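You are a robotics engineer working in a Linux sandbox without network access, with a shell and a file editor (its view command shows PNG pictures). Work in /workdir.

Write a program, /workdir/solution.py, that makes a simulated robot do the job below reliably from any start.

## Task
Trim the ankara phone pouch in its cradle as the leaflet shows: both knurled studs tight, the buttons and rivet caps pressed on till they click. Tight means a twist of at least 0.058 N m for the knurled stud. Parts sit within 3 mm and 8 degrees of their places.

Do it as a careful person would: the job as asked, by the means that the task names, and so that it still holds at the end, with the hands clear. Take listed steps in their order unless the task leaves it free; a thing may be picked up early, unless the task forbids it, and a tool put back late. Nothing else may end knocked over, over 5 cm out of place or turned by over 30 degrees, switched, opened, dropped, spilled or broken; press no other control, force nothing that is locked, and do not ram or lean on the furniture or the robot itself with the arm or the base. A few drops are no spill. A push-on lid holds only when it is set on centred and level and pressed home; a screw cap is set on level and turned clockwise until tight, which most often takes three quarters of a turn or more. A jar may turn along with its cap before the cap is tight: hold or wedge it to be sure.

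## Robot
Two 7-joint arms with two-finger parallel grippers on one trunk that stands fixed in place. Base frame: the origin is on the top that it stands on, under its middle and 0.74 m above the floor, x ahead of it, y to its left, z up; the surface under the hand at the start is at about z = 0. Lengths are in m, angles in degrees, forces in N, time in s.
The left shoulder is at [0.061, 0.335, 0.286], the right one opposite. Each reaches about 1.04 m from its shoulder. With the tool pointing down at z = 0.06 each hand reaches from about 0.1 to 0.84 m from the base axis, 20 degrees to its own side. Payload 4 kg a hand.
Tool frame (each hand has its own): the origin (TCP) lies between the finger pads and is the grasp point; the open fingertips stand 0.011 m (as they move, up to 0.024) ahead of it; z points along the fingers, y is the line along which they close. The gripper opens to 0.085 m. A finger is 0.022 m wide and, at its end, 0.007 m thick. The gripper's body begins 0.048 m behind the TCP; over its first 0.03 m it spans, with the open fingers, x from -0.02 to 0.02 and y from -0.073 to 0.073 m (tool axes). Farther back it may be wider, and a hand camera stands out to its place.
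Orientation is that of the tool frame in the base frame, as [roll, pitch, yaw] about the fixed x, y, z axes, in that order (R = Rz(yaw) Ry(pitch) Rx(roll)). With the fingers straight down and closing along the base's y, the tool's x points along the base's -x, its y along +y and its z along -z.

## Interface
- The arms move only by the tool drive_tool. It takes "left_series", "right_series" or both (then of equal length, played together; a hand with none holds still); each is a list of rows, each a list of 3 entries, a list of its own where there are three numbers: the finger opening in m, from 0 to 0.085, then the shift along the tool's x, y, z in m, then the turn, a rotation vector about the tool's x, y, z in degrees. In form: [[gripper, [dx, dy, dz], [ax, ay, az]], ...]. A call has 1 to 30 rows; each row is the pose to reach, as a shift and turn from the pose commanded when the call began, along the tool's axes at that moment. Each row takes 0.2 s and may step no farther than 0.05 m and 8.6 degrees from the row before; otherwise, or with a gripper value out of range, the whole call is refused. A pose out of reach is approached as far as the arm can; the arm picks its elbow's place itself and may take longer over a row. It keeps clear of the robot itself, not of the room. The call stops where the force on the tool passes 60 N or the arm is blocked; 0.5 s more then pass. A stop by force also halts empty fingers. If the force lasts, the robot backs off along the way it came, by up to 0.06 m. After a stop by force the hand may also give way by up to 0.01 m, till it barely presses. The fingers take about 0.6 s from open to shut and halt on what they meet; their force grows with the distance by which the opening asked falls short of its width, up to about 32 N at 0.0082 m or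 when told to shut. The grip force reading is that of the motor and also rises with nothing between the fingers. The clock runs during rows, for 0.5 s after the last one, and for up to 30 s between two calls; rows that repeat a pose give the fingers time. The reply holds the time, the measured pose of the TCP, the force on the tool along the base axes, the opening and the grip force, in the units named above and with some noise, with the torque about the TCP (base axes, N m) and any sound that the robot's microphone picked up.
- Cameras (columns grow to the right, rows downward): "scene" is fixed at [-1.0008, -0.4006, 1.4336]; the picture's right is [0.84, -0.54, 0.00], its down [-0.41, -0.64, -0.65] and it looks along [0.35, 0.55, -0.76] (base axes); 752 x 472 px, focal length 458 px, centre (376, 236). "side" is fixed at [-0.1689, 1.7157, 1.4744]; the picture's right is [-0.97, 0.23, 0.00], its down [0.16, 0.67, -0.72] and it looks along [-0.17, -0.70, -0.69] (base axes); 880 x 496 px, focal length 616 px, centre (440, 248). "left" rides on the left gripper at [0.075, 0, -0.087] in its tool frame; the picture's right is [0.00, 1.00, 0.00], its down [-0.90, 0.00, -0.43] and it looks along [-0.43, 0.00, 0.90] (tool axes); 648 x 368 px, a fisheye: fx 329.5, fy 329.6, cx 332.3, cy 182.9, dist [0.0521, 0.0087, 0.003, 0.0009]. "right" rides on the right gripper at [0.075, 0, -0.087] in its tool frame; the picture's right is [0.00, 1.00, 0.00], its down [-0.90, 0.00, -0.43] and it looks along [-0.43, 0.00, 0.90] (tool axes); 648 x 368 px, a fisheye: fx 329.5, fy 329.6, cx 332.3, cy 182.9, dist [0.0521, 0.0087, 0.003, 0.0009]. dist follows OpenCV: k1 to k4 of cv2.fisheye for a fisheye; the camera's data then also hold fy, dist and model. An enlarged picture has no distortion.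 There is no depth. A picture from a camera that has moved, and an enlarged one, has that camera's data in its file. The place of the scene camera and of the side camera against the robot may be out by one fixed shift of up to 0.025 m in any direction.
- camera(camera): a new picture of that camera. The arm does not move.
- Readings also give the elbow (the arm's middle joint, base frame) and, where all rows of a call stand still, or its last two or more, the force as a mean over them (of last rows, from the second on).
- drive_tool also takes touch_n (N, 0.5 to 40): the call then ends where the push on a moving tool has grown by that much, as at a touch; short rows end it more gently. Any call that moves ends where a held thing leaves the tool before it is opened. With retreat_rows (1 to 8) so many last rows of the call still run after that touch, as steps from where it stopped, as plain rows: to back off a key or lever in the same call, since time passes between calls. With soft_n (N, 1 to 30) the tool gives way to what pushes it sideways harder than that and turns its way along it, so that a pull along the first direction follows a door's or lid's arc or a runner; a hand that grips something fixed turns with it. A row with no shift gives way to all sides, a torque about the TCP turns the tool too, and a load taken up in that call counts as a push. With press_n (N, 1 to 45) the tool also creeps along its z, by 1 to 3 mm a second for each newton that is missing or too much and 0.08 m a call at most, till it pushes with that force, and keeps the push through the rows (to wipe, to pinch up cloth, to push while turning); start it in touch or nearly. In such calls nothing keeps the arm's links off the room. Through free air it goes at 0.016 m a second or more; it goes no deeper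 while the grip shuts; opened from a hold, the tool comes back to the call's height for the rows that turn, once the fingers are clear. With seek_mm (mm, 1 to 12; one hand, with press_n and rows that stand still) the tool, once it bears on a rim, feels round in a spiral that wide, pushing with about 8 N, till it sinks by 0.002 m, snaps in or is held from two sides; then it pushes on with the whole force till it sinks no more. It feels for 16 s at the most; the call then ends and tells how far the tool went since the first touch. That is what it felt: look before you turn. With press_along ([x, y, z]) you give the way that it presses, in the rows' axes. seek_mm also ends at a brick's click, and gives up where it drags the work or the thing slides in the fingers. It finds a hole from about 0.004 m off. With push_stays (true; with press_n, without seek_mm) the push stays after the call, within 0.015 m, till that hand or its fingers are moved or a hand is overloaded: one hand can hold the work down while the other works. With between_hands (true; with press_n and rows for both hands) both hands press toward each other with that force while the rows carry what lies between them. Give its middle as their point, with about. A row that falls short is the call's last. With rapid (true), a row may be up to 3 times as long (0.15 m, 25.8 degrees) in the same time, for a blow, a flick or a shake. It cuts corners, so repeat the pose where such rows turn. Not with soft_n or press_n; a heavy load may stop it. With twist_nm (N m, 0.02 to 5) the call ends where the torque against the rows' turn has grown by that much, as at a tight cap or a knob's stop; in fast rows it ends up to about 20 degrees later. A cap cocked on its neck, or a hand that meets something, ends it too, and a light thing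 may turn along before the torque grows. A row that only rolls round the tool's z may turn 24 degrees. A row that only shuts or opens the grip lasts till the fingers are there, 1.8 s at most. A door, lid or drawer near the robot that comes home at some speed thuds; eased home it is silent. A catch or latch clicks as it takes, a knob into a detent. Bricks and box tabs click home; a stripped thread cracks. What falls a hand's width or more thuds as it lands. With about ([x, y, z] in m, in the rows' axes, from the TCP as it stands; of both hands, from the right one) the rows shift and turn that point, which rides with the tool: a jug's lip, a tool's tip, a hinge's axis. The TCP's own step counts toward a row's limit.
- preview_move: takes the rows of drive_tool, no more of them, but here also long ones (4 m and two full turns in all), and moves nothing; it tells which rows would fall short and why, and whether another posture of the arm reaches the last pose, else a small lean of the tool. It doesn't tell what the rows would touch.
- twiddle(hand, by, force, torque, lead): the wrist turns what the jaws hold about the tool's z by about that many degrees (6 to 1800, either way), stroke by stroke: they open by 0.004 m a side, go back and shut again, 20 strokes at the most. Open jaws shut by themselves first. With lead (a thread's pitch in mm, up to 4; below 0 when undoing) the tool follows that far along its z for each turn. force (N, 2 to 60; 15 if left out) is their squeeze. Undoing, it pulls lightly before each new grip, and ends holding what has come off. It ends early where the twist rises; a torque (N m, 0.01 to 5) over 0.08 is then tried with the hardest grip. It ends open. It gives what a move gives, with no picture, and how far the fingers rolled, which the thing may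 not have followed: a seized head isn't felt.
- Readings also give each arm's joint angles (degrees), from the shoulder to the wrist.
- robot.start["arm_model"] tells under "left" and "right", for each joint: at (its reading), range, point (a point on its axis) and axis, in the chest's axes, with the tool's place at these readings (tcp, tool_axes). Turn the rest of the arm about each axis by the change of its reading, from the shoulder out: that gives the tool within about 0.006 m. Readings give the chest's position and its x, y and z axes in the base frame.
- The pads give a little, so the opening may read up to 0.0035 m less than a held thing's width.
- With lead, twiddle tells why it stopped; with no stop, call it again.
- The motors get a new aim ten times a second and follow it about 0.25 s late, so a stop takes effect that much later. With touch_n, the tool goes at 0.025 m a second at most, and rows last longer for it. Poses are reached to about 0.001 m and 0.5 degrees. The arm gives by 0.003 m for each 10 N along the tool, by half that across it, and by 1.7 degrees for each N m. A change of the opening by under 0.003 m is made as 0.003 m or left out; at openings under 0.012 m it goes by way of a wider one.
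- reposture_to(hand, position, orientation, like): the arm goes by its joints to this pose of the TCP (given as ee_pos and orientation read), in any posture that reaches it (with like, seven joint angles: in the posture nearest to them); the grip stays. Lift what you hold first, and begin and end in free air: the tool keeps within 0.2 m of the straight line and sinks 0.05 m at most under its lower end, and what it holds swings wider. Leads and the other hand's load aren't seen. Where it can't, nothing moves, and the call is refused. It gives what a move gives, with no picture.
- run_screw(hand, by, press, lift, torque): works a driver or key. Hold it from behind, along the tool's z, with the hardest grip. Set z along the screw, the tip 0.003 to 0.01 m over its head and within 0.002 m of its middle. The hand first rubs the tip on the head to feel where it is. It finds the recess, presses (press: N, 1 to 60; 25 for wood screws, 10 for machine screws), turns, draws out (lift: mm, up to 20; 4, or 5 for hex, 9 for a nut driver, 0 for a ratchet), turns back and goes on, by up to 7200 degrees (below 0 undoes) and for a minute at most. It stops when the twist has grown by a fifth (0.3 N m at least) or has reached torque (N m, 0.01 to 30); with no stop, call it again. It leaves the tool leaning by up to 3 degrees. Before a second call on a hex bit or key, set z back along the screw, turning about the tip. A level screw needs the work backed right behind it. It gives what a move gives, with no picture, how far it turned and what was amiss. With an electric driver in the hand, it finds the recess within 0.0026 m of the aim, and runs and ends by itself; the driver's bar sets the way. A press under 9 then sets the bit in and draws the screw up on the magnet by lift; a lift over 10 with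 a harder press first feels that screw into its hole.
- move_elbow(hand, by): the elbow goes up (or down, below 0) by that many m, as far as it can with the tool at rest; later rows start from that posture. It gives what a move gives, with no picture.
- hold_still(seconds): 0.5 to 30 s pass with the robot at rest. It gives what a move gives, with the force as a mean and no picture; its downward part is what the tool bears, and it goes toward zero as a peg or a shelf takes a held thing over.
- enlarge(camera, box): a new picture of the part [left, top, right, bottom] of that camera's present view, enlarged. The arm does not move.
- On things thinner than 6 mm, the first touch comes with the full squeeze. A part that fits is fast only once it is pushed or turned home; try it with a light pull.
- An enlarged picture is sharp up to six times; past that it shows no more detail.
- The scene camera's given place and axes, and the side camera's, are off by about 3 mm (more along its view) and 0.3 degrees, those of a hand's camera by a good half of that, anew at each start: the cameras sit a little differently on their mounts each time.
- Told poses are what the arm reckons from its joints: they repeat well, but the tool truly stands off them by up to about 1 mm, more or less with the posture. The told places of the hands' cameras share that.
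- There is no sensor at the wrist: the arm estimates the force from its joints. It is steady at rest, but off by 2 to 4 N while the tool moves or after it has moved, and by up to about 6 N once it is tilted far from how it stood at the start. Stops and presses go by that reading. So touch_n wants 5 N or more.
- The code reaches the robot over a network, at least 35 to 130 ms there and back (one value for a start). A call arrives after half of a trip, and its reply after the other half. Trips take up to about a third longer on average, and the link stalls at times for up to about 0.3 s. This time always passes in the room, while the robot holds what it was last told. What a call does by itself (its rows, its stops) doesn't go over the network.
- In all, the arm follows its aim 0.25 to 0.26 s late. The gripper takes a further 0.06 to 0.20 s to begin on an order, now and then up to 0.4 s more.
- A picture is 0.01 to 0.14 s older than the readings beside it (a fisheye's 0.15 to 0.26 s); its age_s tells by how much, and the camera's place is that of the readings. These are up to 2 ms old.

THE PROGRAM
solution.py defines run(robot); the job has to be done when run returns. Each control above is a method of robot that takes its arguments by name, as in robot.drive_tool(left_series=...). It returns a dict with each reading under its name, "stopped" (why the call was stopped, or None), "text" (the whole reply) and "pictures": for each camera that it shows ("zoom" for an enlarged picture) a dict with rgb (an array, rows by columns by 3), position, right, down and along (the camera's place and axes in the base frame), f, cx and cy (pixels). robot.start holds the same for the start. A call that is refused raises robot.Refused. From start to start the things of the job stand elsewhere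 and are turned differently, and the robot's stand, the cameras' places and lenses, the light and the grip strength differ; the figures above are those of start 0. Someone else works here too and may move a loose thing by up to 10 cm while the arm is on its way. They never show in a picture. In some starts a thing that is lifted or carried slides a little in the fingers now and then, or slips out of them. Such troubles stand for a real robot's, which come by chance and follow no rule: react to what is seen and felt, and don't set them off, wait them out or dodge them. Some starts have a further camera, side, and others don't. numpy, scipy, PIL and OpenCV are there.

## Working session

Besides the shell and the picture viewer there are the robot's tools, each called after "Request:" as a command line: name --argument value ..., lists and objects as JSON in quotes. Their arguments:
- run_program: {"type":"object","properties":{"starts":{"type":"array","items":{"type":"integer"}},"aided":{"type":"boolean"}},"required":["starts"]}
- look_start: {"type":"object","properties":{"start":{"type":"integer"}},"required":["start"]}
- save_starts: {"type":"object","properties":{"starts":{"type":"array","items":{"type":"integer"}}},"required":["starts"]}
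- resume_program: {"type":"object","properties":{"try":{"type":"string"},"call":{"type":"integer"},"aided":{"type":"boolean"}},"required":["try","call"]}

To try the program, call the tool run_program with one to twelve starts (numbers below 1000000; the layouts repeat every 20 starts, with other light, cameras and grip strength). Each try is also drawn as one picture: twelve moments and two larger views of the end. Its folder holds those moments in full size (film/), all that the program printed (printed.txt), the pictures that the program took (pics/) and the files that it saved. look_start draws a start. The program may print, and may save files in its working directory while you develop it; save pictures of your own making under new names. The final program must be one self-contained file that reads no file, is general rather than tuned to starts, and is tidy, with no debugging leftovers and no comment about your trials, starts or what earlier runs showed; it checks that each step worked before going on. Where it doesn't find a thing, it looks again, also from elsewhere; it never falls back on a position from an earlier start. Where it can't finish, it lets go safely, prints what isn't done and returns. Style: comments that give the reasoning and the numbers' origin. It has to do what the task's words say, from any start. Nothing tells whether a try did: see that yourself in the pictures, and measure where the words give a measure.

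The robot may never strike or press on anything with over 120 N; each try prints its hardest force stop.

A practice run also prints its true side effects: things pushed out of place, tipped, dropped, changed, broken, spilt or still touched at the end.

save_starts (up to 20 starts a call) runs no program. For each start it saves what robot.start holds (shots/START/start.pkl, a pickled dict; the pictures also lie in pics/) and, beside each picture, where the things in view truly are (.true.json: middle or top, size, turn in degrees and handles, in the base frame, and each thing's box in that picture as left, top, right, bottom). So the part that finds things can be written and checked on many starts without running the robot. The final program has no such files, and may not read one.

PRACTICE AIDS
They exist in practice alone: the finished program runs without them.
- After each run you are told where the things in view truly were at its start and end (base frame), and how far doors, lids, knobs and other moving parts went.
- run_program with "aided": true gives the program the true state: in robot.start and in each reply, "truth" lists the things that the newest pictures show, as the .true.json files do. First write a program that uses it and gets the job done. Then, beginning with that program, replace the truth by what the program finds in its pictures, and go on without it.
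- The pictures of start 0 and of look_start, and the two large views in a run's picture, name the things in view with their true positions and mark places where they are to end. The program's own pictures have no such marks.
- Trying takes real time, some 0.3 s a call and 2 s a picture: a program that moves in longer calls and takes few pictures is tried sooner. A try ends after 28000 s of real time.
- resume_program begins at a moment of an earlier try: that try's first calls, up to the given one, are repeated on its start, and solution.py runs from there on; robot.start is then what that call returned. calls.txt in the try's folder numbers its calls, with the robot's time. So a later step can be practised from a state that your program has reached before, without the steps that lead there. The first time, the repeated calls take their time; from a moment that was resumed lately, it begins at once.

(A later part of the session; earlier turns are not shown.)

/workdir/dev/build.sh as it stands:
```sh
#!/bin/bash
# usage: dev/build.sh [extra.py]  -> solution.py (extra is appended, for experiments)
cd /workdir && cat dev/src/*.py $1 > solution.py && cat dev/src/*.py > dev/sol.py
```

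```bash
cd /workdir
cut -c1-235 runs/011_start1/trace.txt | sed -n 1,112p
```

```text
   0     0 > find_pouch 
  11     9 find_pouch  -> [V,V,V,V]
  11     9 > survey  [V,V,V,V]
  32    24 > calibrate  L
  41    45  solve_mount [V,V,V] [P(300.1,150.8,28.8 y-90.2 t0.6),P(303.0,149.9,28.2 y-90.1 t0.2),P(302.5,146.8,28.0 y-90.1 t0.5)] -> [P(-1.6,1.1,1.1 y-0.0 t0.1),P(301.3,148.7,27.0 y-90.1 t0.0),9.962e-05] q=0.57,0.60,0.54,0.53,0.70,0.68
  41    45 > calibrate  R q=0.57,0.52,0.69
  51    62  solve_mount [V,V,V] [P(303.1,149.9,27.4 y-90.1 t0.3),P(302.7,149.0,27.6 y-90.1 t0.3),P(301.8,149.7,27.7 y-90.1 t0.1)] -> [P(0.8,-0.2,0.5 y0.0 t0.0),P(302.4,149.8,27.0 y-90.1 t0.0),9.734e-05] q=0.83,0.84,0.70,0.70,0.70,0.69
  51    62 > mount  strap35 q=0.82,0.70,0.68
  51    62  > inspect  strap35 P(362.5,-15.5,21.0 y90.0 t0.0)
  52    62    preview: left hand would fall short: row 3, 4, 5, 6, 7, 8, 9, 10, 11 (row 3: the arm would meet the other arm; short by 0.285 m and 17.0 de
  53    62    preview: left hand would fall short: row 4, 5, 6, 7, 8, 9, 10, 11, 12 (row 4: the arm would meet the other arm; short by 0.264 m and 55.0 d
  54    62   plan  strap35 P(362.5,-15.5,19.0 y90.0 t0.0) [R,L] -> Plan(2.0 right S(362.5,-18.5,44.5 y-270 l0) S(337.4,104.7,52.5 y-90 l0) a0)
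  58    69   measure [V,V] strap [362.5, -15.5, 21.0] -> P(362.6,-14.8,17.0 y-90.1 t0.0)  TRUE [362, -24, 19] y-90.0 t0 [362, -119, 19] y-90.0 t0 q=0.84,0.84,0.84,0.69,0.69
  58    69  inspect  -> [P(362.6,-14.8,17.0 y-90.1 t0.0),R]
  59    69  plan  strap35 P(362.6,-14.8,17.0 y-90.1 t0.0) [R] -> Plan(0.0 right S(362.6,-11.8,41.3 y-90 l0) S(337.4,104.7,51.3 y-90 l0) a0)
  59    69  > grip  R strap P(362.6,-14.8,17.0 y-90.1 t0.0) Plan(0.0 right S(362.6,-11.8,41.3 y-90 l0) S(337.4,104.7,51.3 y-90 l0) a0)
  61    76   refit  R strap P(362.6,-14.8,17.0 y-90.1 t0.0) 0.003 -> P(362.4,-15.1,17.0 y-89.9 t0.0)  TRUE [362, -24, 19] y-90.0 t0 [362, -119, 19] y-90.0 t0 q=0.95
  62    77   settle 0 calls, left [0.2, 0.5, 0.2]
  64    80   hold  R strap -> None gap 20.0 F 13
  65    80   refit  R strap P(362.5,-15.1,17.0 y-89.9 t0.0) 0.0015 -> P(362.7,-15.1,17.0 y-90.0 t0.0)  TRUE [362, -24, 19] y-90.0 t1 [362, -119, 19] y-90.0 t0 q=0.88
  65    80  grip  -> P(-3.0,0.1,24.9 y180.0 t179.8)
  65    80  > set_down  R strap35 P(-3.0,0.1,24.9 y180.0 t179.8) S(337.4,104.7,51.3 y-90 l0)
  67    84   hold  R strap -> None gap 20.0 F 13
  68    84   locate True P(302.3,149.9,27.2 y-90.0 t0.0)
  69    84   refit  R strap P(337.3,101.5,43.6 y-90.0 t0.0) 0.0025 -> P(337.1,101.4,43.6 y-90.1 t0.0)  TRUE [337, 93, 46] y-90.0 t1 [362, -119, 19] y-90.0 t0 q=0.75
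  71    89   on_pins  R strap35 P(-3.2,0.0,24.9 y-179.9 t179.8) -> True h=-0.4 F=[-0.9, 0.6, 0.2]
  75    93   locate True P(302.3,149.6,26.7 y-90.1 t0.0)
  76    93  height_on_pins  R strap35 -> 0.0006518  TRUE [337, 93, 29] y-90.0 t0 [362, -119, 19] y-90.0 t0 q=0.84
  76    93 > mount  strap-35
  76    93  > inspect  strap-35 P(344.5,338.5,21.0 y90.0 t0.0)
  77    93    preview: left hand would fall short: row 9, 10, 11 (row 9: the arm would meet the other arm; short by 0.084 m and 62.0 degrees; no clear po
  78    93    preview: left hand would fall short: row 10, 11, 12 (row 10: the arm would meet the other arm; short by 0.085 m and 62.0 degrees; no clear 
  79    93    preview: left hand would fall short: row 9, 10, 11 (row 9: the arm would meet the other arm; short by 0.081 m and 59.0 degrees; no clear po
  80    93    preview: left hand would fall short: row 10, 11, 12 (row 10: the arm would meet the other arm; short by 0.025 m and 18.0 degrees; no clear 
  81    93    preview: left hand would fall short: row 9, 10, 11 (row 9: the arm would meet the other arm; short by 0.064 m and 48.0 degrees; no clear po
  82    93    preview: left hand would fall short: row 10, 11, 12 (row 10: the arm would meet the other arm; short by 0.109 m and 79.0 degrees; no clear 
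  83    93   plan  strap-35 P(344.5,338.5,19.0 y90.0 t0.0) [R,L] -> Plan(17.4 right S(344.5,332.9,45.5 y-90 l6) S(267.2,107.2,53.3 y-270 l6) a0)
  87    99   measure [V,V] strap [344.5, 338.5, 21.0] -> None  TRUE [337, 93, 29] y-90.0 t0 [362, -119, 19] y-90.0 t0 q=0.31,0.18,0.15,0.18,0.19,0.15
  87    99  > inspect  strap-35 P(362.5,-108.5,21.0 y90.0 t0.0)
  88    99    preview: left hand would fall short: row 3, 4, 5, 6, 7, 8, 9, 10, 11 (row 3: the arm would meet the other arm; short by 0.555 m and 30.0 de
  89    99    preview: left hand would fall short: row 3, 4, 5, 6, 7, 8, 9, 10, 11, 12 (row 3: the arm would meet the other arm; short by 0.174 m and 32.
  90    99   plan  strap-35 P(362.5,-108.5,19.0 y90.0 t0.0) [R,L] -> Plan(2.0 right S(362.5,-111.5,44.5 y-270 l0) S(267.2,104.7,52.3 y-90 l0) a0)
  95   109   measure [V,V] strap [362.5, -108.5, 21.0] -> P(362.6,-110.0,17.0 y-90.1 t0.0)  TRUE [337, 93, 29] y-90.0 t0 [362, -119, 19] y-90.0 t0 q=0.94,0.94,0.94,0.83,0.94
  95   109  inspect  -> [P(362.6,-110.0,17.0 y-90.1 t0.0),R]
  96   109  plan  strap-35 P(362.6,-110.0,17.0 y-90.1 t0.0) [R] -> Plan(0.0 right S(362.6,-107.0,41.3 y-90 l0) S(267.2,104.7,51.1 y-90 l0) a0)
  96   109  > grip  R strap P(362.6,-110.0,17.0 y-90.1 t0.0) Plan(0.0 right S(362.6,-107.0,41.3 y-90 l0) S(267.2,104.7,51.1 y-90 l0) a0)
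  98   116   refit  R strap P(362.6,-110.0,17.0 y-90.1 t0.0) 0.003 -> P(362.2,-110.0,17.0 y-89.9 t0.0)  TRUE [337, 93, 29] y-90.0 t0 [362, -119, 19] y-90.0 t0 q=0.94
 101   118   settle 2 calls, left [0.1, -0.6, 0.6]
 103   121   hold  R strap -> None gap 20.0 F 13
 104   121   refit  R strap P(362.6,-110.0,17.0 y-89.9 t0.0) 0.0015 -> P(362.5,-110.5,17.0 y-90.0 t0.0)  TRUE [337, 93, 29] y-90.0 t0 [362, -119, 19] y-90.0 t1 q=0.81
 104   121  grip  -> P(-3.8,-0.1,24.1 y179.9 t179.7)
 104   121  > set_down  R strap-35 P(-3.8,-0.1,24.1 y179.9 t179.7) S(267.2,104.7,51.1 y-90 l0)
 106   125   drive_tool {} z=[0.2742, 0.0885, 0.089] F=[0.3, -2.0, -0.5] heard=None rolled=None stop=stopped in row 12 (right hand): the held thing left the tool; the commanded pose is now th
 106   125  !! set_down Trouble: the right arm stopped: stopped in row 12 (right hand): the held thing left the tool; the commanded pose is now the measured one
 106   125 !! mount Trouble: the right arm stopped: stopped in row 12 (right hand): the held thing left the tool; the commanded pose is now the measured one
 110   131 > mount  knurled35
 110   131  > inspect  knurled35 P(404.5,-141.5,11.0 y0.0 t0.0)
 111   131   plan  knurled35 P(404.5,-141.5,5.0 y0.0 t0.0) [R,L] -> Plan(20.3 right S(404.5,-141.5,31.5 y-135 l0) S(337.2,96.6,57.2 y-135 l0) a0) cpu1.9
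 115   138   measure [V,V] knurled [404.5, -141.5, 11.0] -> P(402.5,-137.2,9.0 y0.0 t0.0)  TRUE [221, -142, 15] y-71.0 t0 [402, -137, 15] y8.0 t0 q=0.68,0.39,0.35,0.45,0.47
 115   138  inspect  -> [P(402.5,-137.2,9.0 y0.0 t0.0),R]
 116   138  plan  knurled35 P(402.5,-137.2,9.0 y0.0 t0.0) [R] -> Plan(1.4 right S(399.6,-140.0,35.5 y-135 l0) S(334.4,93.8,57.2 y-135 l0) a4)
 116   138  > grip  R knurled P(402.5,-137.2,9.0 y0.0 t0.0) Plan(1.4 right S(399.6,-140.0,35.5 y-135 l0) S(334.4,93.8,57.2 y-135 l0) a4)
 118   141   refit  R knurled P(402.5,-137.2,9.0 y0.0 t0.0) 0.003 -> P(402.6,-137.2,9.0 y0.0 t0.0)  TRUE [221, -142, 15] y-71.0 t0 [402, -137, 15] y8.0 t0 q=0.71
 124   148   hold  R knurled -> None gap 14.7 F 20
 125   148   refit  R knurled P(402.3,-136.9,9.0 y0.0 t0.0) 0.0015 -> P(402.2,-137.1,9.0 y0.0 t0.0)  TRUE [221, -142, 15] y-71.0 t0 [402, -137, 15] y8.0 t0 q=0.82
 125   148  grip  -> P(3.6,0.0,25.8 y45.0 t179.9)
 125   148  > set_down  R knurled35 P(3.6,0.0,25.8 y45.0 t179.9) S(334.4,93.8,57.2 y-135 l0)
 127   154   hold  R knurled -> None gap 14.7 F 19
 128   154   locate True P(302.4,149.8,26.9 y-90.1 t0.0)
 129   154   refit  R knurled P(337.0,96.2,44.2 y0.0 t0.0) 0.0025 -> P(337.2,95.8,44.2 y0.0 t0.0)  TRUE [221, -142, 15] y-71.0 t0 [337, 96, 50] y8.0 t0 q=0.78
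 134   159   settle 4 calls, left [0.5, -0.1, 0.1]
 135   162   on_pins  R knurled35 P(3.4,0.5,25.8 y45.0 t179.9) -> True h=4.4 F=[-1.1, 0.4, -0.3]
 139   166   locate True P(302.3,150.2,26.9 y-90.1 t0.0)
 140   166  height_on_pins  R knurled35 -> 0.004022  TRUE [221, -142, 15] y-71.0 t0 [337, 97, 41] y8.0 t0 q=0.75
 140   166  > screw_home  knurled35
 143   171   locate True P(302.5,150.1,26.9 y-90.0 t0.0)
 147   175   settle 4 calls, left [-0.8, -0.5, -1.0]
 152   181   settle 4 calls, left [-0.4, 0.6, -0.6]
 160   195   settle 4 calls, left [-0.1, -0.3, -0.2]
 167   208   settle 3 calls, left [-0.1, -0.1, -0.6]
 175   222   settle 4 calls, left [0.2, -0.0, -0.1]
 183   237   settle 4 calls, left [0.5, -0.5, 0.8]
 190   250   settle 3 calls, left [-0.1, 0.1, 0.2]
 212   322   twiddle {'by': 540, 'force': 20, 'torque': 0.11, 'lead': 0.7} z=[0.3373, 0.0956, 0.0601] F=[-0.7, 1.5, -1.2] heard=None rolled=370.0 stop=the twist at the wrist rose to the torque asked for
 218   328   settle 4 calls, left [0.0, 0.9, -0.6]
 220   340   twiddle {'by': 540, 'force': 20, 'torque': 0.11, 'lead': 0.7} z=[0.3363, 0.0959, 0.0609] F=[-1.6, 0.5, -1.7] heard=None rolled=2.0 stop=the twist at the wrist rose to the torque asked for
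 226   346   settle 4 calls, left [-0.9, 0.4, -0.4]
 228   359   twiddle {'by': 540, 'force': 20, 'torque': 0.11, 'lead': 0.7} z=[0.3376, 0.0969, 0.0605] F=[-1.3, 0.6, -2.0] heard=None rolled=2.0 stop=the twist at the wrist rose to the torque asked for
 232   373   twiddle {'by': 540, 'force': 20, 'torque': 0.11, 'lead': 0.7} z=[0.3377, 0.0964, 0.0602] F=[-1.2, 1.4, -1.2] heard=None rolled=2.0 stop=the twist at the wrist rose to the torque asked for
 238   378   settle 4 calls, left [0.8, 0.3, 0.1]
 240   394   twiddle {'by': 540, 'force': 20, 'torque': 0.11, 'lead': 0.7} z=[0.3366, 0.0959, 0.0604] F=[-2.0, -0.2, -2.6] heard=None rolled=48.0 stop=the twist at the wrist rose to the torque asked for
 245   409   twiddle {'by': 540, 'force': 20, 'torque': 0.11, 'lead': 0.7} z=[0.3377, 0.0976, 0.06] F=[-2.0, 1.5, -3.6] heard=None rolled=1.0 stop=the twist at the wrist rose to the torque asked for
 251   415   settle 4 calls, left [-0.6, -0.5, -0.6]
 253   427   twiddle {'by': 540, 'force': 20, 'torque': 0.11, 'lead': 0.7} z=[0.3376, 0.0974, 0.0607] F=[-2.2, 0.7, -1.4] heard=None rolled=2.0 stop=the twist at the wrist rose to the torque asked for
 259   433   settle 4 calls, left [0.0, -0.3, -0.3]
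 261   445   twiddle {'by': 540, 'force': 20, 'torque': 0.11, 'lead': 0.7} z=[0.3367, 0.0978, 0.0595] F=[-1.5, -0.4, -2.5] heard=None rolled=1.0 stop=the twist at the wrist rose to the torque asked for
 262   446  !! screw_home Trouble: the stud does not come tight
 262   446 !! mount Trouble: the stud does not come tight
 266   451 > mount  knurled-35
 266   451  > inspect  knurled-35 P(220.0,-141.5,11.0 y0.0 t0.0)
 267   451    preview: left hand would fall short: row 3, 4, 5, 6, 7, 8, 9, 10 (row 3: the arm would meet the other arm; short by 0.356 m and 23.0 degree
 268   451    preview: left hand would fall short: row 3, 4, 5, 6, 7, 8, 9, 10 (row 3: the arm would meet the other arm; short by 0.356 m and 23.0 degree
 269   451    preview: left hand would fall short: row 3, 4, 5, 6, 7, 8, 9, 10 (row 3: the arm would meet the other arm; short by 0.356 m and 23.0 degree
 270   451    preview: left hand would fall short: row 3, 4, 5, 6, 7, 8, 9, 10 (row 3: the arm would meet the other arm; short by 0.356 m and 23.0 degree
 271   451    preview: left hand would fall short: row 3, 4, 5, 6, 7, 8, 9, 10 (row 3: the arm would meet the other arm; short by 0.356 m and 23.0 degree
 272   451    preview: left hand would fall short: row 3, 4, 5, 6, 7, 8, 9, 10 (row 3: the arm would meet the other arm; short by 0.356 m and 23.0 degree
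 273   451    preview: left hand would fall short: row 3, 4, 5, 6, 7, 8, 9, 10 (row 3: the arm would meet the other arm; short by 0.356 m and 23.0 degree
 274   451    preview: left hand would fall short: row 3, 4, 5, 6, 7, 8, 9, 10, 11 (row 3: the arm would meet the other arm; short by 0.356 m and 23.0 de
 275   451    preview: left hand would fall short: row 3, 4, 5, 6, 7, 8, 9, 10, 11 (row 3: the arm would meet the other arm; short by 0.356 m and 23.0 de
 276   451    preview: left hand would fall short: row 3, 4, 5, 6, 7, 8, 9, 10, 11 (row 3: the arm would meet the other arm; short by 0.356 m and 23.0 de
 277   451    preview: left hand would fall short: row 3, 4, 5, 6, 7, 8, 9, 10, 11 (row 3: the arm would meet the other arm; short by 0.356 m and 23.0 de
 278   451    preview: left hand would fall short: row 3, 4, 5, 6, 7, 8, 9, 10, 11 (row 3: the arm would meet the other arm; short by 0.356 m and 23.0 de
```

View /workdir/runs/011_start1/film.png

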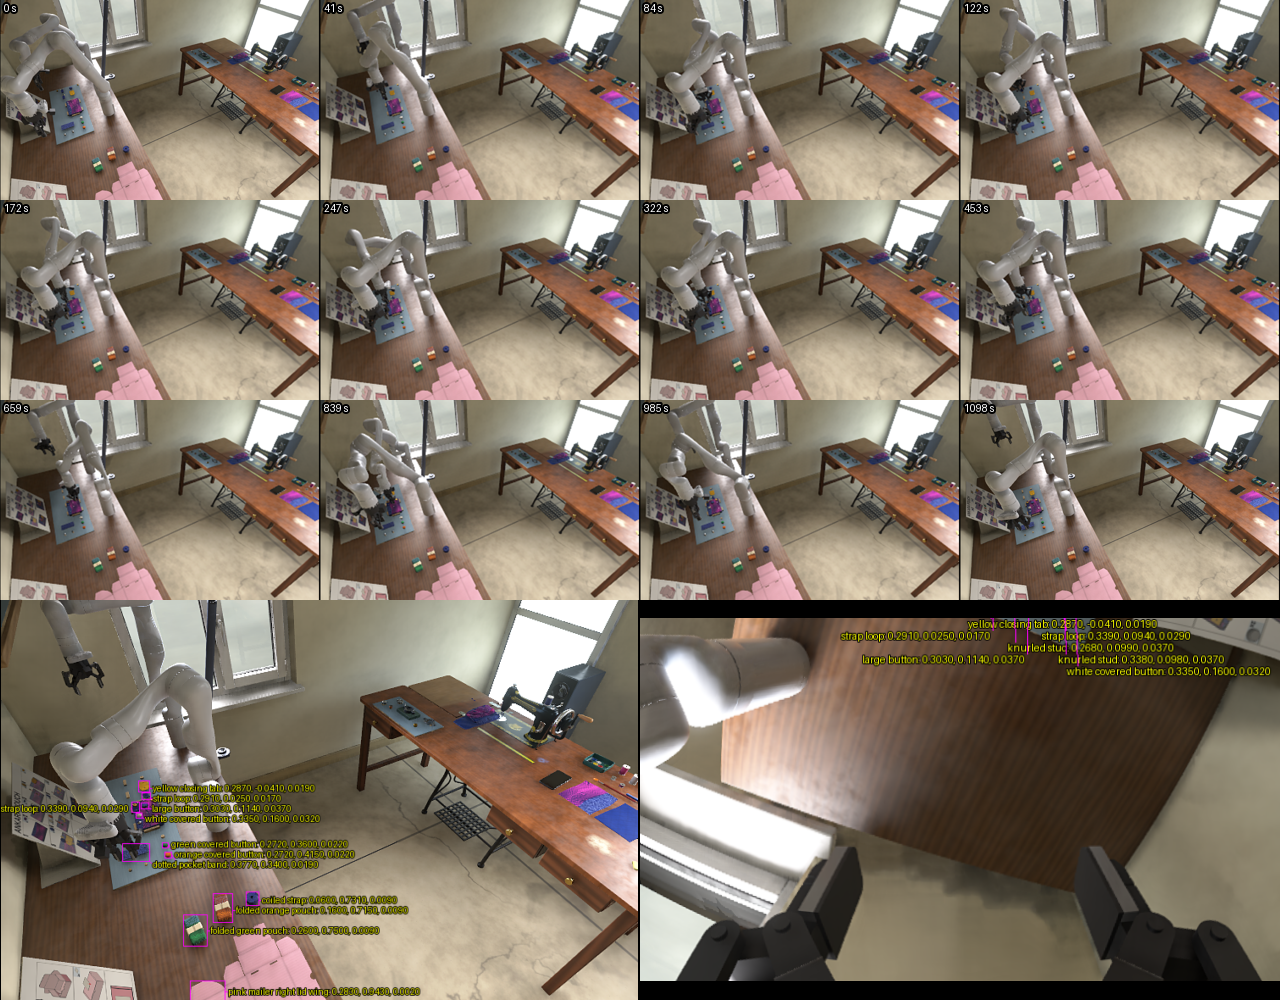

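```bash
cd /workdir && grep -v "preview\|settle\|twiddle\|locate\|hold \|> inspect\|inspect  ->\|> grip\|> set_d" runs/011_start1/trace.txt | awk '$1>440' | cut -c1-200 | sed 's/TRUE.* q=/q=/' | head -90
```

```text
 465   796  !! screw_home Trouble: the stud does not come tight
 465   796 !! mount Trouble: the stud does not come tight
 469   801 > mount  closing0
 485   801   plan  closing0 P(287.5,-42.5,19.0 y84.0 t0.0) [R,L] -> Plan(7.9 right S(278.6,-41.6,40.2 y-186 l25) S(309.9,94.9,48.0 y-1 l25) a0)
 486   806  !! inspect Trouble: the left arm fell short of its aim
 486   806 !! mount Trouble: the left arm fell short of its aim
 490   812 > mount  large0
 494   812   plan  large0 P(287.5,-117.5,15.5 y0.0 t0.0) [R,L] -> Plan(0.0 right S(287.5,-117.5,39.4 y-150 l0) S(301.2,111.0,54.7 y-151 l0) a0)
 498   819   measure [V,V] large [287.5, -117.5, 21.0] -> P(286.8,-114.9,17.0 y0.0 t0.0)  q=0.47,0.19,0.16,0.16,0.16
 499   819  plan  large0 P(286.8,-114.9,17.0 y0.0 t0.0) [R] -> Plan(0.0 right S(286.8,-114.9,40.9 y-150 l0) S(301.2,111.0,54.7 y-151 l0) a0)
 501   822   refit  R large P(286.8,-114.9,17.0 y0.0 t0.0) 0.003 -> P(286.9,-115.4,17.0 y0.0 t0.0)  q=0.71
 505   826   refit  R large P(287.1,-115.6,17.0 y0.0 t0.0) 0.0015 -> P(287.2,-115.7,17.0 y0.0 t0.0)  q=0.82
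 505   826  grip  -> P(0.3,0.1,23.7 y30.0 t179.9)
 509   831   refit  R large P(302.3,111.0,40.9 y-1.0 t0.2) 0.0025 -> P(302.3,111.0,40.9 y-1.0 t0.2)  q=0.84
 515   839   on_pins  R large0 P(0.3,0.1,23.7 y30.0 t179.9) -> True h=1.4 F=[-4.1, 0.3, -1.1]
 520   843  height_on_pins  R large0 -> 0.002463  q=0.74
 520   843  > press_home  R large0
 527   852   drive_tool {'press_n': 25} z=[0.302, 0.112, 0.0656] F=[-4.4, -6.1, 23.4] heard=snap rolled=None stop=None
 528   853  press_home  -> R
 531   855  height_on_pins  R large0 -> 0.001197  q=0.76
 531   855 > mount  white31
 532   855   plan  white31 P(272.5,304.0,16.0 y0.0 t0.0) [R,L] -> Plan(0.0 right S(272.5,304.0,40.3 y-135 l0) S(333.8,158.7,51.1 y-135 l0) a0)
 536   862   measure [V,V] white [272.5, 304.0, 21.0] -> P(272.1,304.7,17.0 y0.0 t0.0)  q=0.81,0.26,0.25,0.22,0.19
 537   862  plan  white31 P(272.1,304.7,17.0 y0.0 t0.0) [R] -> Plan(0.0 right S(272.1,304.7,41.3 y-135 l0) S(333.8,158.7,51.1 y-135 l0) a0)
 539   864   refit  R white P(272.1,304.7,17.0 y0.0 t0.0) 0.003 -> P(272.0,304.7,17.0 y0.0 t0.0)  q=0.82
 544   870   refit  R white P(272.0,304.7,17.0 y-0.0 t0.0) 0.0015 -> P(271.8,304.5,17.0 y-0.0 t0.0)  q=0.84
 544   870  grip  -> P(-0.1,-0.1,23.8 y44.9 t179.9)
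 548   875   refit  R white P(333.7,158.4,37.6 y-0.0 t0.1) 0.0025 -> P(334.2,158.1,37.6 y-0.0 t0.1)  q=0.86
 554   882   on_pins  R white31 P(-0.0,0.5,23.8 y44.9 t179.9) -> False h=4.3 F=[-2.1, -0.2, -2.5]
 557   883   refit  R white P(333.6,158.4,37.0 y-0.5 t0.1) 0.0025 -> P(333.4,159.0,37.0 y-0.5 t0.1)  q=0.90
 561   889   on_pins  R white31 P(0.2,-0.0,23.8 y44.9 t179.9) -> False h=4.6 F=[-3.6, -0.4, -1.6]
 564   890   refit  R white P(333.7,159.8,37.4 y-0.5 t0.1) 0.0025 -> P(333.6,159.3,37.4 y-0.5 t0.1)  q=0.84
 570   897   on_pins  R white31 P(-0.1,0.2,23.8 y44.9 t179.9) -> False h=4.5 F=[-2.1, -1.3, -1.1]
 573   898   refit  R white P(333.5,159.0,37.4 y-0.5 t0.1) 0.0025 -> P(333.7,159.4,37.4 y-0.5 t0.1)  q=0.85
 576   903   on_pins  R white31 P(0.2,0.1,23.8 y44.9 t179.9) -> True h=1.0 F=[-2.4, -1.1, 3.2]
 581   908  height_on_pins  R white31 -> 0.002057  q=0.93
 581   908  > press_home  R white31
 586   915   drive_tool {'press_n': 25} z=[0.3343, 0.1597, 0.06] F=[-6.7, -6.4, 25.0] heard=snap rolled=None stop=None
 587   916  press_home  -> R
 590   918  height_on_pins  R white31 -> 0.001598  q=0.84
 590   918 > mount  orange0
 615   918   plan  orange0 P(272.5,415.0,16.0 y0.0 t0.0) [R,L] -> None
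 640   918   plan  orange0 P(272.5,415.0,16.0 y180.0 t0.0) [R,L] -> None
 644   918   plan  orange0 P(425.5,-189.5,16.0 y0.0 t0.0) [R,L] -> Plan(0.0 right S(425.5,-189.5,40.3 y-165 l0) S(303.3,160.0,51.4 y-165 l0) a0) cpu1.6
 648   931   measure [V,V] orange [425.5, -189.5, 21.0] -> None  TRUE [272, 415, 22] y-90.0 t0
 649   931   plan  orange0 P(310.0,470.5,16.0 y0.0 t0.0) [R,L] -> Plan(0.0 left S(310.0,470.5,40.3 y-165 l0) S(303.3,160.0,51.4 y-165 l0) a0)
 654   940   measure [V,V] orange [310.0, 470.5, 21.0] -> None  TRUE [272, 415, 22] y-90.0 t0
 654   940  > survey 
 655   942  !! survey Trouble: the left arm fell short of its aim
 655   942 !! mount Trouble: the left arm fell short of its aim
 659   948 > mount  green-31
 684   948   plan  green-31 P(272.5,361.0,16.0 y0.0 t0.0) [R,L] -> None
 709   948   plan  green-31 P(272.5,361.0,16.0 y180.0 t0.0) [R,L] -> None
 709   948  > survey 
 755   977   plan  green-31 P(271.7,359.5,16.0 y0.0 t0.0) [R,L] -> Plan(1.6 right S(272.3,357.5,40.1 y-75 l6) S(272.8,158.2,51.3 y-75 l6) a0)
 756   990  !! inspect Trouble: the left arm fell short of its aim
 756   990 !! mount Trouble: the left arm fell short of its aim
 760   996 > mount  pocket0
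 761   996   plan  pocket0 P(375.2,337.0,19.0 y90.0 t0.0) [R,L] -> Plan(0.0 left S(375.2,337.0,41.6 y-180 l0) S(303.5,209.0,49.8 y-180 l0) a0)
 765  1001   measure [V,V] pocket [375.2, 337.0, 21.0] -> None  q=0.39,0.39,0.28,0.28,0.15
 766  1001   plan  pocket0 P(333.2,196.0,19.0 y12.0 t0.0) [R,L] -> Plan(42.3 right S(333.2,196.0,41.6 y-78 l0) S(303.5,209.0,49.8 y-180 l0) a0)
 767  1005  !! inspect Trouble: the left arm fell short of its aim
 767  1005 !! mount Trouble: the left arm fell short of its aim
 771  1010 > mount  rivet34
 772  1010   plan  rivet34 P(349.7,410.5,16.8 y0.0 t0.0) [R,L] -> Plan(0.0 left S(349.7,410.5,41.3 y-165 l0) S(337.5,208.9,55.6 y-165 l0) a0)
 776  1016   measure [V,V] rivet [349.7, 410.5, 21.0] -> P(351.7,413.3,17.0 y0.0 t0.0)  q=0.76,0.20,0.04,0.14,0.12
 777  1016  plan  rivet34 P(351.7,413.3,17.0 y0.0 t0.0) [L] -> Plan(0.0 left S(351.7,413.3,41.5 y-165 l0) S(337.5,208.9,55.6 y-165 l0) a0)
 779  1019   refit  L rivet P(351.7,413.3,17.0 y0.0 t0.0) 0.003 -> P(351.3,413.0,17.0 y0.0 t0.0)  q=0.87
 785  1025   refit  L rivet P(351.2,413.5,17.0 y-0.0 t0.0) 0.0015 -> P(351.5,412.2,17.0 y-0.0 t0.0)  q=0.70
 785  1025  grip  -> P(-0.4,1.3,24.4 y15.0 t179.4)
 789  1030   refit  L rivet P(337.6,210.8,38.0 y-0.0 t0.0) 0.0025 -> P(337.2,210.1,38.0 y-0.0 t0.0)  q=0.73
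 795  1038   on_pins  L rivet34 P(-1.0,1.9,24.4 y15.0 t179.4) -> True h=0.7 F=[-1.2, -0.3, -0.2]
 800  1042  height_on_pins  L rivet34 -> 0.001703  q=0.68
 800  1042  > press_home  L rivet34
 806  1049   drive_tool {'press_n': 25} z=[0.3377, 0.2069, 0.063] F=[-5.4, 0.5, 27.0] heard=snap rolled=None stop=None
 807  1051  press_home  -> L
 810  1052  height_on_pins  L rivet34 -> 0.001122  q=0.79
 810  1052 > mount  rivet-34
 811  1052   plan  rivet-34 P(403.7,412.0,16.8 y0.0 t0.0) [R,L] -> Plan(1.6 left S(403.2,409.9,41.1 y-105 l6) S(268.5,205.7,55.7 y-105 l6) a0)
 815  1059   measure [V,V] rivet [403.7, 412.0, 21.0] -> P(406.9,412.9,17.0 y0.0 t0.0)  q=0.69,0.20,0.04,0.21,0.14
 816  1059  plan  rivet-34 P(406.9,412.9,17.0 y0.0 t0.0) [L] -> Plan(1.6 left S(406.3,410.9,41.3 y-105 l6) S(268.5,205.7,55.7 y-105 l6) a0)
 818  1062   refit  L rivet P(406.9,412.9,17.0 y0.0 t0.0) 0.003 -> P(407.3,412.9,17.0 y0.0 t0.0)  q=0.89
 827  1071   refit  L rivet P(407.6,412.8,17.0 y-0.0 t0.0) 0.0015 -> P(408.4,412.4,17.0 y-0.0 t0.0)  q=0.78
 827  1071  grip  -> P(-0.9,0.8,25.4 y74.9 t173.5)
 831  1077   refit  L rivet P(270.5,207.9,39.6 y-0.0 t0.0) 0.0025 -> P(270.1,207.9,39.6 y-0.0 t0.0)  q=0.72
 835  1083   on_pins  L rivet-34 P(-1.1,0.5,25.3 y74.9 t173.5) -> True h=0.9 F=[0.3, 0.2, -1.1]
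 840  1087  height_on_pins  L rivet-34 -> 0.002211  q=0.85
 840  1087  > press_home  L rivet-34
 844  1087  !! press_home Trouble: no hand reaches straight down on the rivet cap
 844  1087 !! mount Trouble: no hand reaches straight down on the rivet cap
```

```bash
cd /workdir; wc -l dev/src/*.py dev/*.py; ls runs
```

```text
    77 dev/src/00_head.py
    90 dev/src/10_parts.py
    77 dev/src/20_view.py
   212 dev/src/25_find.py
   111 dev/src/30_pouch.py
   194 dev/src/40_hand.py
   138 dev/src/50_plan.py
   411 dev/src/60_job.py
    55 dev/ba.py
    38 dev/base.py
    56 dev/collect.py
    24 dev/ds.py
    16 dev/mont.py
    60 dev/pins.py
  1310 dev/sol.py
    27 dev/t_close.py
    23 dev/t_pouch.py
    15 dev/t_survey.py
    78 dev/trace.py
  3012 total
002_start0
003_start0
004_start0
005_start0
006_start0
007_start0
008_start0
009_start0
010_start1
010_start10
010_start11
010_start15
010_start3
010_start4
010_start7
010_start9
011_start1
```

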